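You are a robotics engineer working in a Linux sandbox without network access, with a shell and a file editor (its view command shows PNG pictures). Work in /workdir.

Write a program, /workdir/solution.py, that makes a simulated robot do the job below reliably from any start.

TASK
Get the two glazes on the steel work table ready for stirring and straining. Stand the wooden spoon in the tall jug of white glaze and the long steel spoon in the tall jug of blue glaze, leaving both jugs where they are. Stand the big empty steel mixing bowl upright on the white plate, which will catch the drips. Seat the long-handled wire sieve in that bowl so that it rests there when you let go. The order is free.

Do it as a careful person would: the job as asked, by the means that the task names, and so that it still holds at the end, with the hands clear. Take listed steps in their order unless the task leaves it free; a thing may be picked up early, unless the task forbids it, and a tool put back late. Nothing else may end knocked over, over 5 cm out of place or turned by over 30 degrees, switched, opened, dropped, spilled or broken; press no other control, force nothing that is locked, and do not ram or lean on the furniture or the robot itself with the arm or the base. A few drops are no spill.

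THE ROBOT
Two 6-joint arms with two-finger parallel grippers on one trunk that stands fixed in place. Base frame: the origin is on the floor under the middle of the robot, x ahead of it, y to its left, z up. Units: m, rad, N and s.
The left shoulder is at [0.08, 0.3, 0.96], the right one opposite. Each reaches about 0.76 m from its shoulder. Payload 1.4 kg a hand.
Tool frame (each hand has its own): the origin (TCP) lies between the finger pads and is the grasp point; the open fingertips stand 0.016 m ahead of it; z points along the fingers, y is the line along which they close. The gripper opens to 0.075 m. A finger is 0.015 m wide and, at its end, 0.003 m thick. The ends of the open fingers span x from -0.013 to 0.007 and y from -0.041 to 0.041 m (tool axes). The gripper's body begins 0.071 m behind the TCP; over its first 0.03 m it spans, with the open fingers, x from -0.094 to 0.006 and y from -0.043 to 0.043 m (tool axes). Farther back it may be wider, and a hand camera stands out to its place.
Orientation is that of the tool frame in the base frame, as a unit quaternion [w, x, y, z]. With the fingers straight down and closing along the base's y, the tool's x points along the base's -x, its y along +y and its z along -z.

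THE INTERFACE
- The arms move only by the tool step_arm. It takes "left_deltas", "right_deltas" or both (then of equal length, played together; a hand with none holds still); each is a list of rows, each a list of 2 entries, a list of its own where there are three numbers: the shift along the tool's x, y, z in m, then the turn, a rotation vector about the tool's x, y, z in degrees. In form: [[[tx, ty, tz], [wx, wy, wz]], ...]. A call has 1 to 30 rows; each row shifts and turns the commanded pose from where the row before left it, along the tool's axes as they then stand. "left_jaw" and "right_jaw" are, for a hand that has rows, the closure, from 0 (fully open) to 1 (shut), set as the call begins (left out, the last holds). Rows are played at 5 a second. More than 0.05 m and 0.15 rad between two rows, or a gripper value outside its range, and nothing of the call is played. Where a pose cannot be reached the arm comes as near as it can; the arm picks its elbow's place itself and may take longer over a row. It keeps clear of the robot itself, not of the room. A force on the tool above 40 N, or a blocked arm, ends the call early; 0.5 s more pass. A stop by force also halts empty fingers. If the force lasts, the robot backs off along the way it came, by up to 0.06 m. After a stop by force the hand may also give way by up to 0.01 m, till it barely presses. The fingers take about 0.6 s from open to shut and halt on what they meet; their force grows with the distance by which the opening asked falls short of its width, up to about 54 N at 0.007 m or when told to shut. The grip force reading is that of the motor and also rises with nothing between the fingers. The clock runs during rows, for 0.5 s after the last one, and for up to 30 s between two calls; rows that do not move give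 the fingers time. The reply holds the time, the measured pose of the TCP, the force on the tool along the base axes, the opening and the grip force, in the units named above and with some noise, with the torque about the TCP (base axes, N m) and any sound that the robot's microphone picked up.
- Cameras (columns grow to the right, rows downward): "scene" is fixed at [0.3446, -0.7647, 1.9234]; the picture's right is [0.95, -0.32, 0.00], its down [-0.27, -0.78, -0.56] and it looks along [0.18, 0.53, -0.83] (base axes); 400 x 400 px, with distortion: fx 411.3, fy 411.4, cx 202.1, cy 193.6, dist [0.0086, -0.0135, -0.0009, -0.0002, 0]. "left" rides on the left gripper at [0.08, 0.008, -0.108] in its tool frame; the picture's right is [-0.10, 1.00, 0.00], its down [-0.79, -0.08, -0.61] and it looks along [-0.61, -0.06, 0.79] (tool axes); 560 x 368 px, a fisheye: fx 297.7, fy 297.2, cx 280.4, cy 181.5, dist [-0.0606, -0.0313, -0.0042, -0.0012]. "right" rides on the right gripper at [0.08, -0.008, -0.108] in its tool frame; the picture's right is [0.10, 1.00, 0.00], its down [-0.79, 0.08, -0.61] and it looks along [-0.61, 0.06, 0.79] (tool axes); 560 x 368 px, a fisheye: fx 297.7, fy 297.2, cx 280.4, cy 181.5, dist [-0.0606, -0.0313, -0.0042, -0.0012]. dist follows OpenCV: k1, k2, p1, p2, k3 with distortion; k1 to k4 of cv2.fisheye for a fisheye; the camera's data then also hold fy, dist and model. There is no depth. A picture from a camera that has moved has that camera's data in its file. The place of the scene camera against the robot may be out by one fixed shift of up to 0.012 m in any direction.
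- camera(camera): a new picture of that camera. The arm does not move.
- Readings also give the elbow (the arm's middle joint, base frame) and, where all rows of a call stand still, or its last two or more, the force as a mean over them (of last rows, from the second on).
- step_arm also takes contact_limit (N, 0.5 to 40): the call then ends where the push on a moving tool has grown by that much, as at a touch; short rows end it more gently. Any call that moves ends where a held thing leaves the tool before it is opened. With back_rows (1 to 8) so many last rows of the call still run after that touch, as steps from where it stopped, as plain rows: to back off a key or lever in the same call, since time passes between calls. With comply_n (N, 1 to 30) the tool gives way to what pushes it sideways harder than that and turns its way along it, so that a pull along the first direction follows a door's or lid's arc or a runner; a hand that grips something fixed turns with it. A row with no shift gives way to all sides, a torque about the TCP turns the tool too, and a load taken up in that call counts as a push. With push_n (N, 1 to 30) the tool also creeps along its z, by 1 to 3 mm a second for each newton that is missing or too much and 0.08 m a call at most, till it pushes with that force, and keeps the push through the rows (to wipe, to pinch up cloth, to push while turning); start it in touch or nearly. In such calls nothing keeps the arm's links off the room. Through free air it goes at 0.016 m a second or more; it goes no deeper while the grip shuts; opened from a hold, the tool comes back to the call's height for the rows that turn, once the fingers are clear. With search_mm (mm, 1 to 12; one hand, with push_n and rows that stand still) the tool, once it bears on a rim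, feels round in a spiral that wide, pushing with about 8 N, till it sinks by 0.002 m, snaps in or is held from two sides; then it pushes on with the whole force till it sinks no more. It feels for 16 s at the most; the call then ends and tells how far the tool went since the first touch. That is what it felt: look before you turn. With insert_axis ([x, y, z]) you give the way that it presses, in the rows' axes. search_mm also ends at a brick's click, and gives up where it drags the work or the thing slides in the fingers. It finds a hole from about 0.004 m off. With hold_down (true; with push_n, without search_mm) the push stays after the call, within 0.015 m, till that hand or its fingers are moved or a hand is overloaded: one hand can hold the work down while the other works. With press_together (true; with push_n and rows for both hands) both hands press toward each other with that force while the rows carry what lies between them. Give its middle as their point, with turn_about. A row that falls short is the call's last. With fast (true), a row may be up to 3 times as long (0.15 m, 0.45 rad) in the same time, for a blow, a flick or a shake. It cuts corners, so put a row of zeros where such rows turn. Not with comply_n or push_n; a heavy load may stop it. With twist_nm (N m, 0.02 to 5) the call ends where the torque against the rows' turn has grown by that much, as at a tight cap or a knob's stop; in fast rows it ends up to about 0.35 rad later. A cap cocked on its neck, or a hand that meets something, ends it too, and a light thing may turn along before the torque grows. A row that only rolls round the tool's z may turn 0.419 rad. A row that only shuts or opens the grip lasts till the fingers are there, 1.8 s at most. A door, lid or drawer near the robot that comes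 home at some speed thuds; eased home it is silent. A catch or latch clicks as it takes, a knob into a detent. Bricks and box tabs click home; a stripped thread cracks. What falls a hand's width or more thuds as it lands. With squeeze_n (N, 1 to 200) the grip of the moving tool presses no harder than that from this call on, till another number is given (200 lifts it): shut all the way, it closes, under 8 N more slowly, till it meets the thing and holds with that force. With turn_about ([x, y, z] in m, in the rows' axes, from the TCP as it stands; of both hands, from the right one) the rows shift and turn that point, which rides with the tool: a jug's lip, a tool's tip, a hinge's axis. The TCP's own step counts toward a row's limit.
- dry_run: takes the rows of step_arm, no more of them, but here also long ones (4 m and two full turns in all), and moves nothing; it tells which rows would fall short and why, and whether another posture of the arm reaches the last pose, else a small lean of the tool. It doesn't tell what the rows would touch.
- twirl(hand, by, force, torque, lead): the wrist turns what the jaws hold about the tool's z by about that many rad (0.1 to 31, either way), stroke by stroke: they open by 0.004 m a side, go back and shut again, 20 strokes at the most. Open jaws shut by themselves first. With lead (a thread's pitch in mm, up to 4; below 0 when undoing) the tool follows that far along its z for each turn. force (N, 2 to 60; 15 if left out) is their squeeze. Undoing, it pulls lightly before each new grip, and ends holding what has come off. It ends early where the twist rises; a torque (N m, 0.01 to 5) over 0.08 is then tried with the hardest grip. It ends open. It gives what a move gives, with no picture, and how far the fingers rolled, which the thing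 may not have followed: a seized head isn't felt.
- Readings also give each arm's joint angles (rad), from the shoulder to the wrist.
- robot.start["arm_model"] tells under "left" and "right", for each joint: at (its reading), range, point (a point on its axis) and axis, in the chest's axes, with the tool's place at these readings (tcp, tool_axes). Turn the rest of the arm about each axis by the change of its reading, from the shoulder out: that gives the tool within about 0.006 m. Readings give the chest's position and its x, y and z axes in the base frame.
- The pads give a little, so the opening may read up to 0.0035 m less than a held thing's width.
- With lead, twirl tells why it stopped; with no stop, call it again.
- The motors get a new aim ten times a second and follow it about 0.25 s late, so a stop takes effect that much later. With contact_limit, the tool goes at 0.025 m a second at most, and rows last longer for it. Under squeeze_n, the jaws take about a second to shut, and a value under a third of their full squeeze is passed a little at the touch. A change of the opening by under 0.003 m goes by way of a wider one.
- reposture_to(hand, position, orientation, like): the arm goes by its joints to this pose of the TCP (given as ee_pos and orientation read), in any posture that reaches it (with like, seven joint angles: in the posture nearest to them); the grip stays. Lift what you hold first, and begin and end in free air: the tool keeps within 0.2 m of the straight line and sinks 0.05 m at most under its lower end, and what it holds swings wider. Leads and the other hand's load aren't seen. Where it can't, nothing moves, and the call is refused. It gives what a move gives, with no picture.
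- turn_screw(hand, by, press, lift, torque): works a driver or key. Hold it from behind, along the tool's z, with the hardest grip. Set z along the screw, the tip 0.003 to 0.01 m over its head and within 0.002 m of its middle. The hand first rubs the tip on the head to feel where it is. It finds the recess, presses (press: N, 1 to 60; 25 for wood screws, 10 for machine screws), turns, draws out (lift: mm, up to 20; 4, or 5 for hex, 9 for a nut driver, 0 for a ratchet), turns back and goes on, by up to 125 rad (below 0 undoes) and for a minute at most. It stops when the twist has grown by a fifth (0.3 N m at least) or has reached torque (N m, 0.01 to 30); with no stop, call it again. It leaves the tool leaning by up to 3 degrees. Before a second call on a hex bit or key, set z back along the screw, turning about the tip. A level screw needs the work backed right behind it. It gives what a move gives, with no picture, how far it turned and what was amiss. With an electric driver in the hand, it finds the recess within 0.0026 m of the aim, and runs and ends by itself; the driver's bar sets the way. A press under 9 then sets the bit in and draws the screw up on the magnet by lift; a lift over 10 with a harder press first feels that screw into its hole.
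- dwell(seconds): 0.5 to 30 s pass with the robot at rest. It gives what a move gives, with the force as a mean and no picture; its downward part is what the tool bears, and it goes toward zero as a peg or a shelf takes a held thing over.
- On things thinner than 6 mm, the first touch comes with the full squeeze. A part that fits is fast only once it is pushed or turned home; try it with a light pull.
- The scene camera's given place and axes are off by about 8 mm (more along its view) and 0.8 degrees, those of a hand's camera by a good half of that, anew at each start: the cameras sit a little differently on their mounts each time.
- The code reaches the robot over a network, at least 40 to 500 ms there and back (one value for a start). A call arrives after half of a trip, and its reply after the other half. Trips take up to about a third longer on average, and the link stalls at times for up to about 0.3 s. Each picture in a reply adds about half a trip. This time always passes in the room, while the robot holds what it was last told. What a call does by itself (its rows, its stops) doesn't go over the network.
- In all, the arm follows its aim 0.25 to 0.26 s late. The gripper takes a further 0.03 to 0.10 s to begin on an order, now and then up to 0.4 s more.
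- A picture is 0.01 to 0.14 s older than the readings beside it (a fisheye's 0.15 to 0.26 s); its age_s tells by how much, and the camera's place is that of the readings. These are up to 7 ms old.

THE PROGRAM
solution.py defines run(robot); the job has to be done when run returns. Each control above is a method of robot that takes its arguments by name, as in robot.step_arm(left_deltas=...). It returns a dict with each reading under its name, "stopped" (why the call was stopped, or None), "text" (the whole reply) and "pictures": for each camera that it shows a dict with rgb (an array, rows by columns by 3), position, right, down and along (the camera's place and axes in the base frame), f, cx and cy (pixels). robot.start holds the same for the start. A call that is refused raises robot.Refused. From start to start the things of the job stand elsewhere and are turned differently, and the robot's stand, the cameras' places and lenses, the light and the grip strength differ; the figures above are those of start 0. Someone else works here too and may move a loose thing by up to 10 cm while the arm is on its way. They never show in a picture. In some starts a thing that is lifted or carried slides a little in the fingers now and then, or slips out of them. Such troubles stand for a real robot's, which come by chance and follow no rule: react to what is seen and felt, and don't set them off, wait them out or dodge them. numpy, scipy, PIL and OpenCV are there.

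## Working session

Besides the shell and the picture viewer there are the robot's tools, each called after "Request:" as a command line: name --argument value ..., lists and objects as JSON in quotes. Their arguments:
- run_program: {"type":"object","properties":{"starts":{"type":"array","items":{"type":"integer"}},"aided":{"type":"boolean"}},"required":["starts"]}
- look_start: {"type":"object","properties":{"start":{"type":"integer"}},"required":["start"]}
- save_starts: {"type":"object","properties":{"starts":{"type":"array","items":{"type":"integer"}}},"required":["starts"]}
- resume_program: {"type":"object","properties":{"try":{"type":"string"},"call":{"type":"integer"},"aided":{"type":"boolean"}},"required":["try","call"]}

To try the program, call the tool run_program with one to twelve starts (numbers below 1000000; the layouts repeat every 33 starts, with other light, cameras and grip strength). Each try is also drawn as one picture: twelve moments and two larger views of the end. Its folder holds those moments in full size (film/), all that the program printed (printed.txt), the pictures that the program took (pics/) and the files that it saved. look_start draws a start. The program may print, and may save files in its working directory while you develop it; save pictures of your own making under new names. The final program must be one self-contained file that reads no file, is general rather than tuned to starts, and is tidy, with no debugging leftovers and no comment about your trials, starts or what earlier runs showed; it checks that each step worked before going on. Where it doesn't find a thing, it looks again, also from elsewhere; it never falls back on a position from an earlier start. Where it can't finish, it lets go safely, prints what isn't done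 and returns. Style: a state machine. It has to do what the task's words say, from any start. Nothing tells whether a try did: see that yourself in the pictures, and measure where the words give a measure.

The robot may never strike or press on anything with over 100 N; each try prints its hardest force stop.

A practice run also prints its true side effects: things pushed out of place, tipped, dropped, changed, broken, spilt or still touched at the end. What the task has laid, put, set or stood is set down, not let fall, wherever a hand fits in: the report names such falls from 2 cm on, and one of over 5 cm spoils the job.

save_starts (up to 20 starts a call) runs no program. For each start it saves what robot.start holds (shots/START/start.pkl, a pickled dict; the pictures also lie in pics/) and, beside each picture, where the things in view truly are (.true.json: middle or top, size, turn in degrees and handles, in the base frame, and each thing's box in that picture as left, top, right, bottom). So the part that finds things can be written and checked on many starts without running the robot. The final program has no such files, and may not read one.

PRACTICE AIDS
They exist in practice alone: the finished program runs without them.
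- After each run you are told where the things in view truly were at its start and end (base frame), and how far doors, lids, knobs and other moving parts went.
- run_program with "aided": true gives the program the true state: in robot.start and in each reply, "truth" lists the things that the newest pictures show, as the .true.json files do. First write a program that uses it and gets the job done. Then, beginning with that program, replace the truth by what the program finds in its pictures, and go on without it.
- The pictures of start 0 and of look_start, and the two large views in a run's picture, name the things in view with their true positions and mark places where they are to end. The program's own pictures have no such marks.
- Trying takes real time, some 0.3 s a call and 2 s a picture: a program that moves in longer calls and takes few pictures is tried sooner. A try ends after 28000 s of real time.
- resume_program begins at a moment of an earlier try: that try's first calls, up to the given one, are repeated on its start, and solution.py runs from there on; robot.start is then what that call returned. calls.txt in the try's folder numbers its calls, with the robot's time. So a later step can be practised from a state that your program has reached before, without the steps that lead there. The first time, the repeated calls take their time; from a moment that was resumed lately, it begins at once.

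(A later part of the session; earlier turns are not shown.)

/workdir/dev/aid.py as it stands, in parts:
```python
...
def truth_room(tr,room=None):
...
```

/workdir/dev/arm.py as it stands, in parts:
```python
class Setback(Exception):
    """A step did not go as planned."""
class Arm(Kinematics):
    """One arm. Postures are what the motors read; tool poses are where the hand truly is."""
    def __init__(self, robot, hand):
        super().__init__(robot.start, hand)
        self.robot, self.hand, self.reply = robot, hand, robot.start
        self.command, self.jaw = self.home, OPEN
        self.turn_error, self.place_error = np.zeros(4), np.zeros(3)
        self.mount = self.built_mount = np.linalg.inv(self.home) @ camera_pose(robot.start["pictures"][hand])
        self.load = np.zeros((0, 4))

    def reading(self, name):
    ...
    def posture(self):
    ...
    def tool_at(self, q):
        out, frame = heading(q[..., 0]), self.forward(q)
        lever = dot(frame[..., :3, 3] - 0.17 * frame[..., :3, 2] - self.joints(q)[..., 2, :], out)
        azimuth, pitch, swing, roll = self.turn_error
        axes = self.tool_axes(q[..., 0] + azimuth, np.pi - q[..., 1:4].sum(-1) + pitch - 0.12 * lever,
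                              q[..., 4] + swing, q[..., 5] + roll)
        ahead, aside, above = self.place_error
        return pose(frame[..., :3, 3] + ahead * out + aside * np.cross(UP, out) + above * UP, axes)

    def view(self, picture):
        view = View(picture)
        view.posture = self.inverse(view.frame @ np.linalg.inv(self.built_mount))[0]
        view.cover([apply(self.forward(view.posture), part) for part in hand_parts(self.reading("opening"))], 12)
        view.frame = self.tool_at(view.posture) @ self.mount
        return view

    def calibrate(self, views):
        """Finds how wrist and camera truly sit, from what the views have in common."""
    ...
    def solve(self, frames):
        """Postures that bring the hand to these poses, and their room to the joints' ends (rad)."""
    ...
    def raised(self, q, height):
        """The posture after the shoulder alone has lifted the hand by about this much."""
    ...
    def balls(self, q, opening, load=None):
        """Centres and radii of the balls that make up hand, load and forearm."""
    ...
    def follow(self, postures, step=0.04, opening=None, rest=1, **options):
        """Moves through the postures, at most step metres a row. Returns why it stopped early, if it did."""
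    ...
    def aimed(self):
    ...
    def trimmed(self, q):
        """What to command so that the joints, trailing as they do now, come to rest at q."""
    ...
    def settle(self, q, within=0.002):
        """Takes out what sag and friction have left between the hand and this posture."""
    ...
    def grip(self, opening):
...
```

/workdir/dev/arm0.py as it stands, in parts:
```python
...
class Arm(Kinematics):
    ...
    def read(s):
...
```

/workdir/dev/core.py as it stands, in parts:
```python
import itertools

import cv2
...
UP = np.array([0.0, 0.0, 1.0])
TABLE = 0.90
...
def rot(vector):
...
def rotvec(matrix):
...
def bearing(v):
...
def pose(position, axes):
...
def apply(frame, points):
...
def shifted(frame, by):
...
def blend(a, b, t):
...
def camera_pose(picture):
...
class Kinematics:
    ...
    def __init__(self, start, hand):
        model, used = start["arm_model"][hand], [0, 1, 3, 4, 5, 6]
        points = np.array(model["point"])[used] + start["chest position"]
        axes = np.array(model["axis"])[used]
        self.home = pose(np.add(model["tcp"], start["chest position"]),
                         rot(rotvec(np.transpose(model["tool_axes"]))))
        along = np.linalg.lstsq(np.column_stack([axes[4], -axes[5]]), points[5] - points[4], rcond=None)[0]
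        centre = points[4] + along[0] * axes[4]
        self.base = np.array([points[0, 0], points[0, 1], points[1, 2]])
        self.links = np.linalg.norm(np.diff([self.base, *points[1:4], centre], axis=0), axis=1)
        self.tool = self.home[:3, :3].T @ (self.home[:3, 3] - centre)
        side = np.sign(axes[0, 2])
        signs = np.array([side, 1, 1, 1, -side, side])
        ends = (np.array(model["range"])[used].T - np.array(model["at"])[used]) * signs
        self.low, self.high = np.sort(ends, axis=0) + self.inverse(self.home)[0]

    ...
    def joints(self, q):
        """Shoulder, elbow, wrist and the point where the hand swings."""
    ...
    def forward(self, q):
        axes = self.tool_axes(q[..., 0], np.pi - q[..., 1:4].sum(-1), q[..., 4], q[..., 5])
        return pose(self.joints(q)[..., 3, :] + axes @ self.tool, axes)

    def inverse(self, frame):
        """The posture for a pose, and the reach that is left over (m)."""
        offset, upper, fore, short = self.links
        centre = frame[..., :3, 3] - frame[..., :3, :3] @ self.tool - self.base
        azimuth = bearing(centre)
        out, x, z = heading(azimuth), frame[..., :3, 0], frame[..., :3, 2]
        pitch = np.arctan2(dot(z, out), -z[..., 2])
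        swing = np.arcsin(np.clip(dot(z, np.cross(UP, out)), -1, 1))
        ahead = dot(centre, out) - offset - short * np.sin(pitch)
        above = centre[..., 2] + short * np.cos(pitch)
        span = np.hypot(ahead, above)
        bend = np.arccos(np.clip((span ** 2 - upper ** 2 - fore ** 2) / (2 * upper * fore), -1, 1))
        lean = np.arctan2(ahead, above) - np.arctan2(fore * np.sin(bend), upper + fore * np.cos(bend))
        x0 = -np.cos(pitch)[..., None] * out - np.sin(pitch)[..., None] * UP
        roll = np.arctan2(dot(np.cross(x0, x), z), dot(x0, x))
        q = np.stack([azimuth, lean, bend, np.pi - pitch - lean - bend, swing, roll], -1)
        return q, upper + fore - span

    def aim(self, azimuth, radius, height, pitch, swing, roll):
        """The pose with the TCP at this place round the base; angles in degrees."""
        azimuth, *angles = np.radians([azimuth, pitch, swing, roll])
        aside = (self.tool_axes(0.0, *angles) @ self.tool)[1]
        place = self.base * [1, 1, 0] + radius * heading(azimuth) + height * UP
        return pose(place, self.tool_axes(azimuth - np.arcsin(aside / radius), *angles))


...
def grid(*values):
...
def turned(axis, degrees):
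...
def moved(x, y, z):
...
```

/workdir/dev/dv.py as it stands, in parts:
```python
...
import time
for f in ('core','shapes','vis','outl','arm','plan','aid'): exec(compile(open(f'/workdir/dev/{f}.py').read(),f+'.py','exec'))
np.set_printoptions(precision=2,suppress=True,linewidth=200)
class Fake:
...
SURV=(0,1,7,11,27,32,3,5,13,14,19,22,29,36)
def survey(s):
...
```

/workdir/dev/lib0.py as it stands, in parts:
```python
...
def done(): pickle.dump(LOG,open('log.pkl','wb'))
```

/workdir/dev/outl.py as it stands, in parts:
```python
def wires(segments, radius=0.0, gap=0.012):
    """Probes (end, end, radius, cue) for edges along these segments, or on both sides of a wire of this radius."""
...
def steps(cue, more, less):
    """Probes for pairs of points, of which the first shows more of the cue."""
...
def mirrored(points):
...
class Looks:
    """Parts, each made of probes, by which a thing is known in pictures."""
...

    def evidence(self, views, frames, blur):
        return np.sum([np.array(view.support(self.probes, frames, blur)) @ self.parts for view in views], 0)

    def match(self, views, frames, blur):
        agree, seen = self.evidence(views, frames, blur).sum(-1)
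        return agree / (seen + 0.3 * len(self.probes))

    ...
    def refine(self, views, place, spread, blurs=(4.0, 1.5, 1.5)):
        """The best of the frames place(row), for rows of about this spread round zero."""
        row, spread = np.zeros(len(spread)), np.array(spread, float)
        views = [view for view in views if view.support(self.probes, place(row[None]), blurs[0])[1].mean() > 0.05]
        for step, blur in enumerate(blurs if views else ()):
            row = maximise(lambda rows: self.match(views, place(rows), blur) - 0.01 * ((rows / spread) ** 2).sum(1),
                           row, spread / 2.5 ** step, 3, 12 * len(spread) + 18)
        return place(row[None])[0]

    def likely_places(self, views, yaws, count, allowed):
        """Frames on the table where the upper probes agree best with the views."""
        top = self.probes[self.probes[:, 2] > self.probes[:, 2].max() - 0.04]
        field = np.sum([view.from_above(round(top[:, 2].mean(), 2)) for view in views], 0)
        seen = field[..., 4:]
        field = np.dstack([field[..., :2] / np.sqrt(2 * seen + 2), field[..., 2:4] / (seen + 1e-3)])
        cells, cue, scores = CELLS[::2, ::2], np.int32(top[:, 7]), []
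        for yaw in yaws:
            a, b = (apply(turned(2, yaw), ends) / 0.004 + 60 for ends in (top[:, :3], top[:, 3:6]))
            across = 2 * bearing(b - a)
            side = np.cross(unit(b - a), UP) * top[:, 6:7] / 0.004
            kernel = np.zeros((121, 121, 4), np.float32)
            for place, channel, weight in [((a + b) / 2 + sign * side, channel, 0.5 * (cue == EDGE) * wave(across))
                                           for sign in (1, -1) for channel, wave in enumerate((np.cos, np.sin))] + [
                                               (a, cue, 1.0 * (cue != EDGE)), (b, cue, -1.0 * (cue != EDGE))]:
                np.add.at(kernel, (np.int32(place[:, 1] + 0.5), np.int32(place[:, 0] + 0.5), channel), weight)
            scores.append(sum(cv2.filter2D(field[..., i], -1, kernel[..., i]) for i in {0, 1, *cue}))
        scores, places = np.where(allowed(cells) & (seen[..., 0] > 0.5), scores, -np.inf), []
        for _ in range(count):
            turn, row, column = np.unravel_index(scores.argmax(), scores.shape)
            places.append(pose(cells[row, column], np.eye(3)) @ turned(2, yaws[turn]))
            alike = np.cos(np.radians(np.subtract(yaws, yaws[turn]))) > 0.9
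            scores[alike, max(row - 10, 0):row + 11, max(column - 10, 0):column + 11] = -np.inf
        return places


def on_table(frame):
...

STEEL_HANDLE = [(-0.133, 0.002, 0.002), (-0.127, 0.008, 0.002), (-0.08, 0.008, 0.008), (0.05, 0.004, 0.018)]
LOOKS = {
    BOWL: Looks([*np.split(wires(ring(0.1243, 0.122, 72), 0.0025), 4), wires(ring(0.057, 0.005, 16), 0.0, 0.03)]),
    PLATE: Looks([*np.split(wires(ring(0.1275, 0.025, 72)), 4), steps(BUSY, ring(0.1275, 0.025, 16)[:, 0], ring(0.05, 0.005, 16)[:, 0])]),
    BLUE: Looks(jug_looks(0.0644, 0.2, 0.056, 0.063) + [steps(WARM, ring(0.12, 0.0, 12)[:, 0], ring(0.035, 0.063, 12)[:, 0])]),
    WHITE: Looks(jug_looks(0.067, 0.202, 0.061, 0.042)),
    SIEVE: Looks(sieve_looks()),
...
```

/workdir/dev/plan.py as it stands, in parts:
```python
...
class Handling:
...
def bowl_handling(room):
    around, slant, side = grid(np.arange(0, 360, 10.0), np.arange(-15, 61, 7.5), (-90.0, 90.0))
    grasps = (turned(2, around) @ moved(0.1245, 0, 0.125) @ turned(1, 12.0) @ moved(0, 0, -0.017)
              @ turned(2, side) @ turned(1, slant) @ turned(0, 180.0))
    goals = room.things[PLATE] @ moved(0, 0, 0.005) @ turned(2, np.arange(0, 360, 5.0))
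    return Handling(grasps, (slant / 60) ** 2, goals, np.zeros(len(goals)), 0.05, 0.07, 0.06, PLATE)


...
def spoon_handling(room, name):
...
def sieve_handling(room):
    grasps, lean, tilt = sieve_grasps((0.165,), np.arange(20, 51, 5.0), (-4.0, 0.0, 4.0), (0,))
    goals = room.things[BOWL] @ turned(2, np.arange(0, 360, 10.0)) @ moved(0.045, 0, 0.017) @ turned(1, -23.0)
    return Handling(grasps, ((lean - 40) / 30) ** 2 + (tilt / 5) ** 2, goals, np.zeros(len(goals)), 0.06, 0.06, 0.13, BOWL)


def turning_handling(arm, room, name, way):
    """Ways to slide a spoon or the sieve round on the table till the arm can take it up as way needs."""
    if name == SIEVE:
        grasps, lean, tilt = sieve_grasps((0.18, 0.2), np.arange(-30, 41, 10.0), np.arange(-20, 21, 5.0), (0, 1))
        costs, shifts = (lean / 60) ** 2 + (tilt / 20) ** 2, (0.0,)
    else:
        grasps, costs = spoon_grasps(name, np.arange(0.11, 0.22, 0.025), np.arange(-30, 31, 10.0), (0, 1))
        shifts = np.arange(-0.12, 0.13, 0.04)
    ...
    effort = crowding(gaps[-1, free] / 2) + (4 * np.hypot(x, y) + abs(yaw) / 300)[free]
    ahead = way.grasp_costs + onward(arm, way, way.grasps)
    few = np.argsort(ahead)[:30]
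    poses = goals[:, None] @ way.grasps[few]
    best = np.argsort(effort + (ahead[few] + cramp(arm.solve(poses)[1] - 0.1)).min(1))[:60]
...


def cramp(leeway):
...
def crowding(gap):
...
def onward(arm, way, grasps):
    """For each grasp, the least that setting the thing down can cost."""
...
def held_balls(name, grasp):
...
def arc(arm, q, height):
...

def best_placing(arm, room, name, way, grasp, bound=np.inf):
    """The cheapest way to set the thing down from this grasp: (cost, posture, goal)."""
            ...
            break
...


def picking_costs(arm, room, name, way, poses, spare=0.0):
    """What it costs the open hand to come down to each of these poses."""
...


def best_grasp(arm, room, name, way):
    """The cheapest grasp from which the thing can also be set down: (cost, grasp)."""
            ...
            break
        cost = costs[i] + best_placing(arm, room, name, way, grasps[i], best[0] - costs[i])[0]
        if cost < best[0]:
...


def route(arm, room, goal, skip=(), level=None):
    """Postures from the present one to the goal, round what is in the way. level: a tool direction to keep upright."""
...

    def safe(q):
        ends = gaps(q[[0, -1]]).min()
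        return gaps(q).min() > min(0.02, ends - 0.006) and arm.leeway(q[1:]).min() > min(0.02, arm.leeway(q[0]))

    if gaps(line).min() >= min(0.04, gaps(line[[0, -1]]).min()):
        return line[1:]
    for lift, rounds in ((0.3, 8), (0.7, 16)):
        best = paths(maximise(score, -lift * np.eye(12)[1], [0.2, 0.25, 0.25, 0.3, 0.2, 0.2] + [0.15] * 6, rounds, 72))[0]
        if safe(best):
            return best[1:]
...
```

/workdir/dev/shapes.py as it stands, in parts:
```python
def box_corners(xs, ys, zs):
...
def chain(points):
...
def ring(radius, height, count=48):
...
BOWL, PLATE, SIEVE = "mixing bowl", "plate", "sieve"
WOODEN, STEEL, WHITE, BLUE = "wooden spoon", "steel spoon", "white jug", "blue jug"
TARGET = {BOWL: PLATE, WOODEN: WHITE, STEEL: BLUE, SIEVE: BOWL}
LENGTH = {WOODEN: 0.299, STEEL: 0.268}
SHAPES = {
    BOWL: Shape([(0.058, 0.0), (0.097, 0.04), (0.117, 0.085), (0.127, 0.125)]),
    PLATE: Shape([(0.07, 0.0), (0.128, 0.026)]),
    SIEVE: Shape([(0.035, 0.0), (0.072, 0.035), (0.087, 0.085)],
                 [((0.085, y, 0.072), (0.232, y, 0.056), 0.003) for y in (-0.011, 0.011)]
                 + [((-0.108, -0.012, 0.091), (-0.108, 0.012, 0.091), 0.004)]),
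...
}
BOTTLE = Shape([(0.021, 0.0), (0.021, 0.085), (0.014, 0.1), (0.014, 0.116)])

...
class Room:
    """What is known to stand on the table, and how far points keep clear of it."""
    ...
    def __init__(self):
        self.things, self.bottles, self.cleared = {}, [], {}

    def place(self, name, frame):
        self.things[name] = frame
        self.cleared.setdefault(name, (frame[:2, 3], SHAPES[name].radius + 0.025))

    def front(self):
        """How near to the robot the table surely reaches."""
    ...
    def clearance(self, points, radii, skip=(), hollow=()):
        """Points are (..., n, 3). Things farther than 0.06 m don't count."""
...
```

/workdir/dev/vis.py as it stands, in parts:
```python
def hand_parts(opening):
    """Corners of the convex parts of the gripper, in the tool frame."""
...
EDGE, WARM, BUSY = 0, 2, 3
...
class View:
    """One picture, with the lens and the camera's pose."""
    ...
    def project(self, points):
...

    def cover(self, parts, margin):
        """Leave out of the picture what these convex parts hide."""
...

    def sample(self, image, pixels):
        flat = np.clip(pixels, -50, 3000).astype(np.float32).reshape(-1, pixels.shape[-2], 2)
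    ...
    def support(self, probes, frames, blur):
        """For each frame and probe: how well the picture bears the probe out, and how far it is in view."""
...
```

```bash
cd /workdir/dev; python - <<'E'
s=open('plan.py').read()
a=s.index("def best_placing"); b=s.index("def picking_costs")
s=s[:a]+'''def best_placing(arm, room, name, way, grasp):
    """The cheapest way to set the thing down from this grasp: (cost, posture, goal)."""
    postures, leeway = arm.solve(way.goals @ grasp)
    costs, load = way.goal_costs + cramp(leeway), held_balls(name, grasp)

    def tightness(q):
        points, radii = arm.balls(q, way.opening, load)
        gaps = room.clearance(points, radii, skip=(name,), hollow=(way.target,))
        if name not in LENGTH:
            mine = slice(-4 - len(load), -4)
            gaps[:, mine] = room.clearance(points[:, mine], radii[mine], skip=(name, way.target, PLATE))
        return crowding(gaps.min(1))

    few, best = np.argsort(costs)[:120], (np.inf, None, None)
    least = costs[few] + tightness(postures[few])
    for bound, i in sorted(zip(least, few))[:20]:
        if bound >= best[0]:
            break
        cost = costs[i] + tightness(arc(arm, postures[i], way.drop)).max()
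        if cost < best[0]:
            best = (cost, postures[i], way.goals[i])
    return best


'''+s[b:]
s=s.replace("best_placing(arm, room, name, way, grasps[i], best[0] - costs[i])[0]","best_placing(arm, room, name, way, grasps[i])[0]")
s=s.replace('''    ahead = way.grasp_costs + onward(arm, way, way.grasps)
    few = np.argsort(ahead)[:30]
''','''    ahead = way.grasp_costs + [best_placing(arm, room, name, way, grasp)[0] for grasp in way.grasps]
    few = np.argsort(ahead)[:30]
''')
open('plan.py','w').write(s)
E
export OMP_NUM_THREADS=1; python p1.py 0 1 2 5 27 29 32 2>&1 | cut -c1-220 | grep -v -E "bowl|direct inf"
```

```text
0 wooden spoon  0.13 0.05 [ 0.46 -0.43] 90.0 [-91.   0.  18.] [-0.17 -0.   -0.98] 1.0 [-30.  45.  41.  89.  -9.  59.] [  7. -20. 135. -46.   8.   3.] [ 0.48 -0.22] 15.0 2.5s
  direct 6.155202928091266
0 steel spoon TURN 1.96 1.72 [ 0.52 -0.45] 90.0 [-1.  0. 20.] [ 0.   -0.1  -0.99] -1.0 [ -14.   42.   48.   84.    1. -104.] [ -8.  47.  39.  89.  -2. -68.] [ 0.52 -0.41] 60.0 1.5s
0 steel spoon  0.62 0.12 [ 0.52 -0.41] 60.0 [-86.   0.  20.] [ 0.26 -0.   -0.97] 1.0 [-35.  44.  47.  90.  15.  85.] [29. -2. 95.  7. -3.  0.] [ 0.52 -0.06] 26.0 0.5s
0 sieve TURN 0.86 0.32 [0.48 0.42] 95.0 [200.   0.  59.] [ 0.41 -0.16 -0.9 ] -0.9 [ 37.  44.  36.  79.  15. -57.] [  37.   14.   79.   82.   26. -104.] [0.48 0.42] 140.0 0.2s
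0 sieve  0.00 0.00 [0.48 0.42] 140.0 [165.   0.  62.] [-0.72 -0.   -0.69] 0.7 [ 51.  21.  74.  86. -46.  91.] [ -3.   4.  72.  85. -14.  35.] [0.48 0.19] 140.0 0.0s
1 wooden spoon  0.27 0.04 [ 0.51 -0.38] 90.0 [-91.   0.  19.] [-0.17 -0.05 -0.98] 1.0 [-23.  49.  34.  91.  -8.  67.] [ 21.  -4. 124. -50. -12.  -5.] [ 0.53 -0.17] 5.0 1.9s
1 steel spoon TURN 3.14 2.06 [ 0.57 -0.4 ] 90.0 [-1.  0. 22.] [ 0.17 -0.17 -0.97] -1.0 [ -10.   52.   29.   91.   12. -100.] [ -4.  51.  31.  85.   5. -64.] [ 0.57 -0.36] 60.0 1.3s
1 steel spoon  0.70 0.12 [ 0.57 -0.36] 60.0 [-86.   0.  20.] [ 0.26 -0.   -0.97] 1.0 [-26.  49.  39.  91.  15.  94.] [32. 13. 79.  8. -5.  1.] [ 0.57 -0.01] 26.0 0.2s
1 sieve  0.05 0.00 [0.54 0.51] 147.0 [165.   0.  62.] [-0.72 -0.   -0.69] 0.7 [ 53.  38.  49.  90. -46.  85.] [  1.  10.  65.  85. -12.  29.] [0.53 0.23] 150.0 0.0s
2 wooden spoon  0.03 0.01 [ 0.46 -0.38] 90.0 [-91.   0.  18.] [-0.09 -0.   -1.  ] 1.0 [-27.  41.  49.  88.  -4.  63.] [ 19. -20. 130. -36.  -4.  -1.] [ 0.48 -0.17] 15.0 2.5s
2 steel spoon  3.25 1.72 [ 0.52 -0.4 ] 90.0 [-76.   0.  19.] [-0.17 -0.05 -0.98] 1.0 [-23.  54.  25.  95.  -8.  67.] [ 52.  23.  93. -58. -60. -28.] [ 0.51 -0.01] -14.0 0.5s
2 sieve  0.00 0.00 [0.48 0.56] -172.0 [165.   0.  62.] [-0.72 -0.   -0.69] 0.7 [ 54.  -6. 108.  42. -31.  36.] [  2.  -1.  77.  84. -12.  30.] [0.48 0.23] 150.0 0.0s
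5 wooden spoon  0.64 0.17 [ 0.51 -0.43] 90.0 [-91.   0.  21.] [-0.26 -0.1  -0.96] 1.0 [-27.  49.  34.  85. -11.  63.] [  9.  -7. 125. -48.   2.   0.] [ 0.53 -0.22] 5.0 1.5s
5 steel spoon TURN 5.92 3.33 [ 0.57 -0.45] 90.0 [-1.  0. 24.] [ 0.34 -0.24 -0.91] -0.9 [ -20.   56.   22.   95.   24. -111.] [-10.  55.  24.  77.   8. -56.] [ 0.61 -0.41] 45.0 1.3s
5 steel spoon  0.70 0.12 [ 0.61 -0.41] 45.0 [-86.   0.  20.] [ 0.26 -0.   -0.97] 1.0 [-28.  53.  32.  91.  14. 107.] [25.  8. 85.  7.  1. -0.] [ 0.57 -0.06] 26.0 0.1s
5 sieve  0.00 0.00 [0.63 0.5 ] 178.0 [165.   0.  62.] [-0.72 -0.   -0.69] 0.7 [ 34.  15.  86.  39. -25.  27.] [-7. 10. 65. 83. -9. 21.] [0.53 0.18] 150.0 0.0s
27 wooden spoon  0.11 0.05 [ 0.41 -0.48] 90.0 [-91.   0.  18.] [-0.17 -0.   -0.98] 1.0 [-39.  40.  49.  84.  -8.  50.] [  4. -38. 144. -36.   1.   0.] [ 0.43 -0.27] 5.0 2.5s
27 steel spoon TURN 2.46 1.47 [ 0.67 -0.4 ] -3.0 [-76.   0.  19.] [ 0.5   0.   -0.87] -0.9 [-11.  45.  45.  61.   4.  -7.] [-29.  40.  51.  78.  28. -69.] [ 0.55 -0.44] 42.0 1.6s
27 steel spoon  0.54 0.12 [ 0.55 -0.44] 42.0 [-86.   0.  20.] [ 0.26 -0.   -0.97] 1.0 [-35.  39.  56.  81.  15. 103.] [ 25. -17. 107.   9.   1.  -0.] [ 0.47 -0.11] 26.0 0.3s
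27 sieve  0.00 0.00 [0.54 0.44] -180.0 [165.   0.  62.] [-0.72 -0.   -0.69] 0.7 [ 32. -11. 113.  36. -22.  23.] [ -8.  -1.  77.  87. -15.  40.] [0.44 0.14] 130.0 0.0s
29 wooden spoon  0.11 0.05 [ 0.41 -0.48] 90.0 [-91.   0.  18.] [-0.17 -0.   -0.98] 1.0 [-39.  41.  49.  84.  -8.  50.] [  4. -38. 144. -36.   1.   0.] [ 0.43 -0.27] 5.0 2.7s
  direct 4.088734946602883
29 steel spoon TURN 1.81 1.69 [ 0.47 -0.5 ] 90.0 [-26.   0.  19.] [-0.17 -0.05 -0.98] 1.0 [-31.  45.  41.  86.  -7.  59.] [-27.  35.  58.  85. -10.  94.] [ 0.47 -0.46] 60.0 2.3s
29 steel spoon  0.67 0.24 [ 0.47 -0.46] 60.0 [-86.   0.  20.] [ 0.17 -0.   -0.98] 1.0 [-42.  42.  50.  90.  10.  78.] [ 18. -17. 112.  -0.  18.  -2.] [ 0.47 -0.11] 36.0 0.8s
29 sieve TURN 0.59 0.34 [0.46 0.37] 90.0 [180.   0.  61.] [ 0.24 -0.08 -0.97] -1.0 [ 33.  43.  35.  90.   9. -56.] [ 36.  11.  83.  84.  15. -99.] [0.46 0.37] 135.0 0.2s
29 sieve  0.00 0.00 [0.46 0.37] 135.0 [165.   0.  62.] [-0.72 -0.   -0.69] 0.7 [ 49.  16.  82.  87. -46.  95.] [ -8.  -1.  77.  86. -15.  40.] [0.44 0.14] 130.0 0.0s
32 wooden spoon  0.03 0.01 [ 0.41 -0.28] 90.0 [-91.   0.  18.] [-0.09 -0.   -1.  ] 1.0 [-16.  21.  79.  78.  -5.  74.] [ 37. -20. 130. -36. -12.  -3.] [ 0.43 -0.07] 25.0 3.0s
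32 steel spoon TURN 1.86 1.30 [ 0.65 -0.2 ] 2.0 [-51.   0.  19.] [ 0.5   0.   -0.87] -0.9 [11. 47. 41. 63. -4.  8.] [ -8.  44.  45.  80.  28. -67.] [ 0.57 -0.28] 62.0 1.3s
32 steel spoon  0.54 0.12 [ 0.57 -0.28] 62.0 [-86.   0.  20.] [ 0.26 -0.   -0.97] 1.0 [-17.  41.  53.  83.  15. 101.] [ 48.   9.  83.   8. -11.   2.] [0.47 0.09] 36.0 0.3s
32 sieve  0.00 0.00 [0.54 0.64] -180.0 [165.   0.  62.] [-0.72 -0.   -0.69] 0.7 [ 56.  22.  74.  53. -37.  46.] [ 19. -12.  86.  87. -14.  37.] [0.42 0.33] 160.0 0.0s
```

```bash
cd /workdir/dev; python - <<'E'
s=open('core.py').read()
s=s.replace("import itertools\n","import collections\nimport copy\nimport enum\nimport itertools\n")
open('core.py','w').write(s)

s=open('vis.py').read()
a=s.index("    def cover(self"); b=s.index("    def sample(self")
s=s[:a]+'''    def without(self, parts, margin=2):
        """The view less what these convex parts hide."""
        hidden, view = np.zeros_like(self.free), copy.copy(self)
        for corners in parts:
            if (corners.mean(0) - self.frame[:3, 3]) @ self.frame[:3, 2] > 0:
                if len(corners) < 30:
                    corners = np.vstack([(corners[:, None] * t + corners * (1 - t)).reshape(-1, 3) for t in (0.25, 0.5)])
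                cv2.fillConvexPoly(hidden, cv2.convexHull(np.int32(np.clip(self.project(corners), -3000, 3000))), 1)
        view.free, view.fields = self.free & ~cv2.dilate(hidden, np.ones((2 * margin + 1,) * 2, np.uint8)), {}
        return view

    def shows(self, points):
        """The share of these points that is in view."""
        return self.sample(self.free, self.project(points)).mean()

'''+s[b:]
open('vis.py','w').write(s)

s=open('arm.py').read()
s=s.replace('''        view.cover([apply(self.forward(view.posture), part) for part in hand_parts(self.reading("opening"))], 12)
''','''        view = view.without([apply(self.forward(view.posture), part) for part in hand_parts(self.reading("opening"))], 12)
''')
s=s.replace('''        ahead, aside, above = self.place_error
        return pose(frame[..., :3, 3] + ahead * out + aside * np.cross(UP, out) + above * UP, axes)
''','''        return pose(frame[..., :3, 3], axes)

    def tool(self):
        return self.tool_at(self.posture())

    def outline(self):
        """Corners of the convex parts of the whole arm."""
        parts = hand_parts(self.reading("opening")) + [box_corners((0.0, 0.11), (-0.02, 0.02), (-0.135, -0.105))]
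        ends = [*self.joints(self.posture()), apply(self.tool(), np.array([[-0.044, 0, -0.12]]))[0]]
        cube = box_corners(*[(-0.033, 0.033)] * 3)
        return [apply(self.tool(), part) for part in parts] + [np.vstack([a + cube, b + cube]) for a, b in chain(ends)]
''').replace("self.turn_error, self.place_error = np.zeros(4), np.zeros(3)","self.turn_error = np.zeros(4)")
open('arm.py','w').write(s)
s=open('core.py').read()
s=s.replace("self.tool =","self.reach =").replace("@ self.tool,","@ self.reach,").replace("@ self.tool -","@ self.reach -").replace("@ self.tool)","@ self.reach)")
open('core.py','w').write(s)

s=open('outl.py').read()
s=s.replace('''    def evidence(self, views, frames, blur):
        return np.sum([np.array(view.support(self.probes, frames, blur)) @ self.parts for view in views], 0)
''','''    def evidence(self, views, frames, blur):
        """For each frame and part: how much speaks for it, and how much of it is in view."""
        points = apply(frames[::len(frames) // 8 + 1], self.probes[::3, :3])
        return sum((np.array(view.support(self.probes, frames, blur)) @ self.parts for view in views if view.shows(points)),
                   np.zeros((2, len(frames), self.parts.shape[1])))
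''')
s=s.replace('''        views = [view for view in views if view.support(self.probes, place(row[None]), blurs[0])[1].mean() > 0.05]
        for step, blur in enumerate(blurs if views else ()):
''','''        views = [view for view in views if view.shows(apply(place(row[None]), self.probes[:, :3])) > 0.05]
        for step, blur in enumerate(blurs if views else ()):
''')
s=s.replace('''    def likely_places(self''','''    def best_fit(self, views, frames, vary, spread):
        """Refines each of the frames. Returns the best one and the belief in it."""
        frames = np.array([self.refine(views, vary(frame), spread) for frame in frames])
        beliefs = self.belief(views, frames)
        return frames[beliefs.argmax()], beliefs.max()

    def best_few(self, views, frames, count=3):
        """The frames that match best, no two of them much alike."""
        scores, points, few = self.match(views, frames, 2.5), apply(frames, self.probes[::5, :3]), []
        for _ in range(count):
            few.append(scores.argmax())
            scores[np.linalg.norm(points - points[few[-1]], axis=-1).max(1) < 0.02] = -np.inf
        return frames[few]

    def likely_places(self''')
s=s.replace('''STEEL_HANDLE = ''','''def nudged(pivot):
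    """Shifts (m) and turns (degrees) a frame along and about the pivot's axes."""
    return lambda frame: lambda rows: pivot @ pose(rows[:, :3], rot(np.radians(rows[:, 3:]))) @ np.linalg.inv(pivot) @ frame


STEEL_HANDLE = ''')
s=s.replace("+ [steps(WARM, ring(0.12, 0.0, 12)[:, 0], ring(0.035, 0.063, 12)[:, 0])]),","+ np.split(steps(WARM, ring(0.12, 0.0, 12)[:, 0], ring(0.035, 0.063, 12)[:, 0]), 2)),")
s+='''JUG_HANDLE = Looks([wires(chain([(-0.095, 0, 0.06), (-0.095, 0, 0.165)]), 0.006),
                    wires(chain([(-0.07, 0, 0.187), (-0.093, 0, 0.187)]), 0.002, 0.005),
                    wires(mirrored([(0.08, 0, 0.201), (0.056, 0.034, 0.201)]), 0.001, 0.005)])
BOTTLE_LOOKS = Looks([*np.split(wires(ring(0.014, 0.116, 16)), 2), wires(chain([(0, 0, 0.01), (0, 0, 0.08)]), 0.021),
                      wires(chain([(0, 0, 0.1), (0, 0, 0.116)]), 0.014, 0.005)])


def handle_looks(name):
    """A spoon's handle alone, in three lengths."""
    probes = LOOKS[name].probes[LOOKS[name].parts[:, 0] > 0]
    return Looks(np.array_split(probes[np.argsort(probes[:, 0])], 4)[:3])
'''
open('outl.py','w').write(s)

s=open('plan.py').read()
s=s.replace('''def best_placing(arm, room, name, way, grasp):
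    """The cheapest way to set the thing down from this grasp: (cost, posture, goal)."""
    postures, leeway = arm.solve(way.goals @ grasp)
    costs, load = way.goal_costs + cramp(leeway), held_balls(name, grasp)
''','''def best_placing(arm, room, name, way, grasp, like=None):
    """The cheapest way to set the thing down from this grasp: (cost, posture, goal). like: a posture to keep to."""
    postures, leeway = arm.solve(way.goals @ grasp)
    costs, load = way.goal_costs + cramp(leeway), held_balls(name, grasp)
    if like is not None:
        costs += 4 * ((postures - like) ** 2).sum(1)
''')
s=s.replace("np.zeros(len(goals)), 0.05, 0.07, 0.06, PLATE)","np.zeros(len(goals)), 0.05, 0.07, 0.11, PLATE)")
s=s.replace('''    def safe(q):
        ends = gaps(q[[0, -1]]).min()
        return gaps(q).min() > min(0.02, ends - 0.006) and arm.leeway(q[1:]).min() > min(0.02, arm.leeway(q[0]))

    if gaps(line).min() >= min(0.04, gaps(line[[0, -1]]).min()):
        return line[1:]
''','''    def safe(q, margin):
        first, last = gaps(q[[0, -1]])
        least = np.minimum(margin, np.minimum(first + 0.1 * t, last + 0.1 * (1 - t))[:, 0] - 0.008)
        return (gaps(q) >= least).all() and arm.leeway(q[1:]).min() > min(0.02, arm.leeway(q[0]))

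    if safe(line, 0.04):
        return line[1:]
''').replace("if safe(best):","if safe(best, 0.015):")
s=s.replace('''def turning_handling(''','''def handling(room, name):
    return spoon_handling(room, name) if name in LENGTH else {BOWL: bowl_handling, SIEVE: sieve_handling}[name](room)


def turning_handling(''')
s=s.replace("room.things[BOWL] @ turned(2, np.arange(0, 360, 10.0)) @ moved(0.045, 0, 0.017) @ turned(1, -23.0)","room.things[BOWL] @ turned(2, np.arange(0, 360, 10.0)) @ SEAT")
open('plan.py','w').write(s)
s=open('shapes.py').read()
s=s.replace("BOTTLE = Shape","SEAT = moved(0.045, 0, 0.017) @ turned(1, -23.0)\nBOTTLE = Shape")
open('shapes.py','w').write(s)
E
cat > eyes.py <<'E'


SURE = {BLUE: 0.28, WHITE: 0.25, BOWL: 0.42, SIEVE: 0.36, PLATE: 0.55, WOODEN: 0.56, STEEL: 0.6}


class Eyes:
    """Takes pictures and keeps the room in step with what they show."""

    def __init__(self, robot, arms, room):
        self.robot, self.arms, self.room = robot, arms, room
        self.scene_frame = camera_pose(robot.start["pictures"]["scene"])

    def look(self, arm=None):
        """A new view from this arm's camera, or else from the scene camera."""
        camera = arm.hand if arm else "scene"
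        picture = self.robot.camera(camera=camera)["pictures"][camera]
        view = arm.view(picture) if arm else View(picture)
        if not arm:
            view.frame = self.scene_frame
        return view.without([part for other in self.arms if other is not arm for part in other.outline()])

    def align_scene(self, view):
        """Finds how the scene camera truly sits, from the things that the hands' cameras have found."""
        parts = []
        for name, frame in self.room.things.items():
            probes = LOOKS[name].probes
            parts.append(np.hstack([apply(frame, probes[:, :3]), apply(frame, probes[:, 3:6]), probes[:, 6:]]))
        looks, vary = Looks(parts), nudged(view.frame)
        pitch, yaw = grid(*[np.arange(-3, 3.1, 0.3)] * 2)
        guesses = looks.best_few([view], vary(np.eye(4))(np.column_stack([np.zeros((len(yaw), 3)), pitch, yaw, 0 * yaw])))
        errors = np.array([looks.refine([view], vary(guess), (0.006, 0.006, 0.012, 0.3, 0.3, 0.8), (3.0, 1.5, 1.5))
                           for guess in guesses])
        view.frame = self.scene_frame = np.linalg.inv(errors[looks.match([view], errors, 1.5).argmax()]) @ view.frame
        view.fields = {}

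    def unhidden(self, views, name):
        """The views less the other things that are tall enough to hide this one."""
        parts = [apply(frame, SHAPES[other].balls[:, :3]) for other, frame in self.room.things.items()
                 if other != name and SHAPES[other].top > SHAPES[name].top - 0.01 and other not in self.room.doubtful]
        return [view.without(parts) for view in views]

    def vacant(self, cells, radius, skip):
        """Where on the table something of this radius has room to stand."""
        free = cells[..., 0] < 0.85
        for name, frame in self.room.things.items():
            if name not in skip and name not in LENGTH and name not in self.room.doubtful:
                free &= np.linalg.norm(cells[..., :2] - frame[:2, 3], axis=-1) > SHAPES[name].wall[0, 0] + radius
        return free

    def search(self, name, views, within=np.inf):
        """Seeks the thing on the table, this near to where it was last."""
        looks, views, room = LOOKS[name], self.unhidden(views, name), self.room
        last = room.things.get(name, np.eye(4))[:2, 3]
        radius = 0.0 if name in LENGTH else SHAPES[name].wall[0, 0]

        def allowed(cells):
            return self.vacant(cells, radius, (name, PLATE)) & (np.linalg.norm(cells[..., :2] - last, axis=-1) < within)

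        yaws = np.arange(0, 360, 5.0) if name in (SIEVE, WOODEN, STEEL) else [0.0]
        places = [room.resting(name, place) for place in looks.likely_places(views, yaws, 6, allowed)]
        frame, belief = looks.best_fit(views, places, on_table, (0.006, 0.006, 3))
        if belief < SURE[name]:
            return False
        if name in (WHITE, BLUE):
            frames = frame @ turned(2, np.arange(0, 360, 5.0))
            frame = frames[JUG_HANDLE.belief(views, frames).argmax()]
        room.place(name, frame)
        return True

    def search_bottles(self, views):
        places = BOTTLE_LOOKS.likely_places(views, [0.0], 10, lambda cells: self.vacant(cells, 0.07, ()))
        frames = np.array([BOTTLE_LOOKS.refine(views, on_table(place), (0.005, 0.005, 1)) for place in places])
        self.room.bottles = list(frames[BOTTLE_LOOKS.belief(views, frames) > 0.38])

    def recheck(self, name, views):
        """The thing's frame if the views show it about where it was, else None."""
        looks, views = LOOKS[name], self.unhidden(views, name)
        frame = looks.refine(views, on_table(self.room.things[name]), (0.006, 0.006, 2 if name in TARGET else 0.1))
        agree, seen = looks.evidence(views, frame[None], 1.5).sum(-1)[:, 0]
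        return frame if agree >= 0.6 * SURE[name] * seen - 2 else None

    def held(self, arm, name, grasp, views):
        """The grasp as it is now, or None if the views don't show the thing in the hand."""
        looks, tool = LOOKS[name], arm.tool()
        on_edge = name == STEEL and arm.reading("opening") < 0.006
        slide, pivot, roll = grid(np.arange(-0.04, 0.041, 0.01), np.arange(-45, 46, 2.5), (-90.0, 90.0) if on_edge else (0.0,))
        pinch = moved(*grasp[:3, 3])
        frames = tool @ turned(1, pivot) @ np.linalg.inv(grasp) @ pinch @ turned(0, roll) @ np.linalg.inv(pinch)
        frames = frames @ (turned(2, slide * 450) if name == BOWL else moved(slide, 0, 0))
        spread = (0.006, 0.005, 0.006, 6 if name == BOWL else 3, 3, 3)
        frame, belief = looks.best_fit(views, looks.best_few(views, frames), nudged(tool), spread)
        return np.linalg.inv(frame) @ tool if belief > 0.2 else None

    def standing(self, name, views):
        """Whether this spoon stands in its jug."""
        looks, jug = handle_looks(name), self.room.things[TARGET[name]]
        around, foot, roll = grid(np.arange(0, 360, 8.0), (-0.04, -0.02, 0.0, 0.02), np.arange(0, 180, 45.0))
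        frames = (jug @ turned(2, around) @ moved(foot, 0, 0.008) @ turned(1, 90 + np.degrees((0.058 - foot) / 0.2))
                  @ turned(0, roll) @ moved(-LENGTH[name] / 2, 0, -0.008))
        frame, belief = looks.best_fit(views, looks.best_few(views, frames, 4),
                                       lambda frame: nudged(frame @ moved(-0.07, 0, 0.008))(frame),
                                       (0.002, 0.005, 0.005, 25, 3, 3))
        if belief > 0.5:
            self.room.place(name, frame)
        return belief > 0.5

    def seated(self, views):
        """Whether the sieve rests in the bowl."""
        looks, bowl = LOOKS[SIEVE], self.room.things[BOWL]
        frames = bowl @ turned(2, np.arange(0, 360, 4.0)) @ SEAT
        frame, belief = looks.best_fit(views, looks.best_few(views, frames),
                                       lambda frame: nudged(frame @ moved(0, 0, 0.08))(frame), (0.008, 0.008, 0.008, 6, 4, 3))
        if belief > 0.3:
            self.room.place(SIEVE, frame)
        return belief > 0.3

    def in_place(self, name, views):
        """Whether the views show this thing where the task wants it."""
        if name in LENGTH:
            return self.standing(name, views)
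        if not self.search(BOWL, views, 0.2):
            return False
        off = np.linalg.norm((self.room.things[BOWL] - self.room.things[PLATE])[:2, 3])
        return self.seated(views) if name == SIEVE else off < 0.025
E
python - <<'E'
s=open('/workdir/dev/shapes.py').read()
s=s.replace("self.things, self.bottles, self.cleared = {}, [], {}","self.things, self.doubtful, self.bottles, self.cleared = {}, set(), [], {}")
s=s.replace('''        self.things[name] = frame
''','''        self.things[name] = frame
        self.doubtful.discard(name)
''')
s=s.replace('''    def front(self):''','''    def resting(self, name, frame):
        """The frame, raised if this is the bowl and it stands on the plate."""
        on_plate = name == BOWL and PLATE in self.things and np.linalg.norm((frame - self.things[PLATE])[:2, 3]) < 0.1
        return shifted(frame, 0.005 * on_plate * UP)

    def front(self):''')
open('/workdir/dev/shapes.py','w').write(s)
E
cat > job.py <<'E'


class State(enum.Enum):
    SURVEY = enum.auto()
    CHOOSE = enum.auto()
    LOCATE = enum.auto()
    APPROACH = enum.auto()
    GRASP = enum.auto()
    TURN = enum.auto()
    CARRY = enum.auto()
    ALIGN = enum.auto()
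    PLACE = enum.auto()
    VERIFY = enum.auto()
    RECOVER = enum.auto()
    FINISH = enum.auto()
    END = enum.auto()


NARROW = 0.004
HELD = {BOWL: (0.003, 0.025), WOODEN: (0.006, 0.02), STEEL: (0.0007, 0.02), SIEVE: (0.014, 0.033)}
SWEEP = {"right": (-55, -30, -5, 20, 45), "left": (50, 25, 0, -28)}
MOST_TRIES = 8


class Job:
    """The state machine. Each state is a method that returns the next state or raises Setback."""

    def __init__(self, robot):
        self.arms, self.room = [Arm(robot, "right"), Arm(robot, "left")], Room()
        self.eyes = Eyes(robot, self.arms, self.room)
        self.done, self.tries, self.trusted = set(), collections.Counter(), set()
        self.arm, self.name, self.way, self.grasp, self.placing = self.arms[0], None, None, None, None
        self.trail = []

    def run(self):
        state = State.SURVEY
        while state is not State.END:
            try:
                state = getattr(self, "on_" + state.name.lower())()
            except Setback as why:
                print(f"{state.name}: {why}")
                state = State.END if state is State.FINISH else State.CHOOSE if state is State.RECOVER else State.RECOVER
        for name, target in TARGET.items():
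            if name not in self.done:
                print(f"Not done: the {name} is not seen {'on' if target == PLATE else 'in'} the {target}.")

    def on_survey(self):
        for arm in self.arms:
            up = arm.solve(shifted(arm.home, UP * max(0.0, 1.0 - arm.home[2, 3])))[0]
            self.move(arm, [up, arm.raised(up, 0.1), self.parked(arm)], opening=NARROW)
        views = []
        for arm in self.arms:
            own = self.sweep(arm, SWEEP[arm.hand])
            arm.calibrate(own)
            views += own
        missing = [name for name in SURE if not self.eyes.search(name, views)]
        views.append(self.eyes.look())
        self.eyes.align_scene(views[-1])
        for name in missing:
            self.eyes.search(name, views)
        self.eyes.search_bottles(views)
        return State.CHOOSE

    def on_choose(self):
        left = [name for name in TARGET if name not in self.done and self.tries[name] < MOST_TRIES
                and (name != SIEVE or BOWL in self.done)]
        if not left:
            return State.FINISH
        self.name = min(left, key=lambda name: self.tries[name] // (MOST_TRIES // 2))
        self.tries[self.name] += 1
        return State.LOCATE

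    def on_locate(self):
        for name in (BLUE, WHITE, TARGET[self.name], self.name):
            if name not in self.room.things or name in self.room.doubtful:
                self.find(name)
        return State.CHOOSE if self.name in self.done else State.APPROACH

    def on_approach(self):
        room, name = self.room, self.name
        self.arm, self.way, self.grasp = self.plan()
        arm = self.arm
        hover = arm.raised(self.picking(), self.way.lift)
        self.go(arm, hover, self.way.opening)
        arm.settle(hover)
        frame = self.eyes.recheck(name, [self.eyes.look(arm), self.eyes.look()])
        if frame is not None:
            room.place(name, frame)
        elif name not in self.trusted:
            raise Setback(f"the {name} is not where it was")
        self.trusted.discard(name)
        return State.GRASP

    def on_grasp(self):
        arm, name, q = self.arm, self.name, self.picking()
        arm.settle(arm.raised(q, self.way.lift))
        self.move(arm, [arm.trimmed(arm.raised(q, 0.02))], 0.015)
        arm.follow([arm.trimmed(arm.raised(q, -0.012 * (name in LENGTH)))], 0.006)
        if self.way.target is None and name == SIEVE:
            arm.grip(0.034)
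            return State.TURN
        arm.grip(0.0)
        if not HELD[name][0] < arm.reading("opening") < HELD[name][1]:
            raise Setback(f"the fingers have not shut on the {name}")
        return State.CARRY if self.way.target else State.TURN

    def on_turn(self):
        arm, name, room = self.arm, self.name, self.room
        goal = best_placing(arm, room, name, self.way, self.grasp)[2]
        if goal is None:
            raise Setback(f"no room to turn the {name}")
        height = 0.004 if name == SIEVE else 0.018
        path = arm.solve(blend(room.things[name], goal, np.linspace(0, 1, 7)) @ self.grasp)[0]
        stop = arm.follow([*arm.raised(path, height), path[-1]], 0.012)
        room.place(name, arm.tool() @ np.linalg.inv(self.grasp) if stop else goal)
        room.doubtful.add(name)
        self.let_go(0.08)
        return State.CHOOSE

    def on_carry(self):
        arm, name = self.arm, self.name
        self.trail = [self.picking()]
        self.carry([arm.raised(arm.aimed(), self.way.lift + 0.04)], 0.012)
        self.placing = None
        self.bring_over()
        return State.ALIGN

    def on_align(self):
        arm, name, target = self.arm, self.name, TARGET[self.name]
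        for _ in range(3):
            views = [self.eyes.look(arm), self.eyes.look()]
            grasp = self.eyes.held(arm, name, self.grasp, views)
            if grasp is None:
                raise Setback(f"the {name} is not seen in the hand")
            self.grasp = grasp
            load = apply(arm.tool(), held_balls(name, grasp)[:, :3])
            if self.eyes.recheck(target, [view.without([load]) for view in views]) is None:
                self.room.doubtful.add(target)
                raise Setback(f"the {target} is not where it was")
            if self.bring_over() < 0.1:
                break
        return State.PLACE

    def on_place(self):
        arm, name, q = self.arm, self.name, self.placing
        arm.settle(arm.raised(q, self.way.drop), 0.004)
        self.carry([arm.trimmed(arm.raised(q, 0.035))], 0.02)
        self.room.place(name, arm.tool_at(q) @ np.linalg.inv(self.grasp))
        arm.follow([arm.trimmed(q)], 0.006) or arm.follow([arm.raised(q, -0.008)], 0.006)
        self.let_go(0.14 if name in LENGTH else 0.08)
        return State.VERIFY

    def on_verify(self):
        self.room.doubtful.add(self.name)
        if self.eyes.in_place(self.name, self.look_at(TARGET[self.name], (-12, 12))):
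            self.done.add(self.name)
        return State.CHOOSE

    def on_recover(self):
        arm = self.arm
        if self.trail and arm.reading("opening") > HELD[self.name][0]:
            nearest = np.linalg.norm(np.array(self.trail[1:]) - arm.posture(), axis=1).argmin()
            arm.follow(self.trail[nearest + 1:0:-1], 0.025) or arm.follow(self.trail[:1], 0.01)
        if self.name in self.room.things:
            self.room.doubtful.add(self.name)
        self.let_go(max(TABLE + 0.25 - arm.tool()[2, 3], 0.01) / 2)
        return State.CHOOSE

    def on_finish(self):
        for arm in self.arms:
            self.go(arm, self.parked(arm))
        return State.END

    def plan(self):
        """The arm, the handling and the grasp for the present thing; it is turned first where that is easier."""
        room, name = self.room, self.name
        for arm in self.by_nearness(name):
            way = handling(room, name)
            cost, grasp = best_grasp(arm, room, name, way)
            if cost > 2.5 and name != BOWL and room.things[name][2, 2] > 0.98:
                turning = turning_handling(arm, room, name, way)
                turning_cost, turning_grasp = best_grasp(arm, room, name, turning)
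                if turning_cost + self.tries[name] < cost:
                    way, grasp = turning, turning_grasp
            if grasp is not None:
                return arm, way, grasp
        raise Setback(f"no way to take hold of the {name}")

    def picking(self):
        return self.arm.solve(self.room.things[self.name] @ self.grasp)[0]

    def bring_over(self):
        """Carries the thing to above its target. Returns by how much the plan for setting it down has changed."""
        arm, name, before = self.arm, self.name, self.placing
        self.placing = best_placing(arm, self.room, name, handling(self.room, name), self.grasp, before)[1]
        if self.placing is None:
            raise Setback(f"no way to set the {name} down as it is held")
        change = np.inf if before is None else abs(self.placing - before).max()
        if change >= 0.1:
            arm.load = held_balls(name, self.grasp)
            arm.load[:, 3] += 0.12 * np.linalg.norm(arm.load[:, :3], axis=1)
            level = None if name in LENGTH else self.grasp[2, :3]
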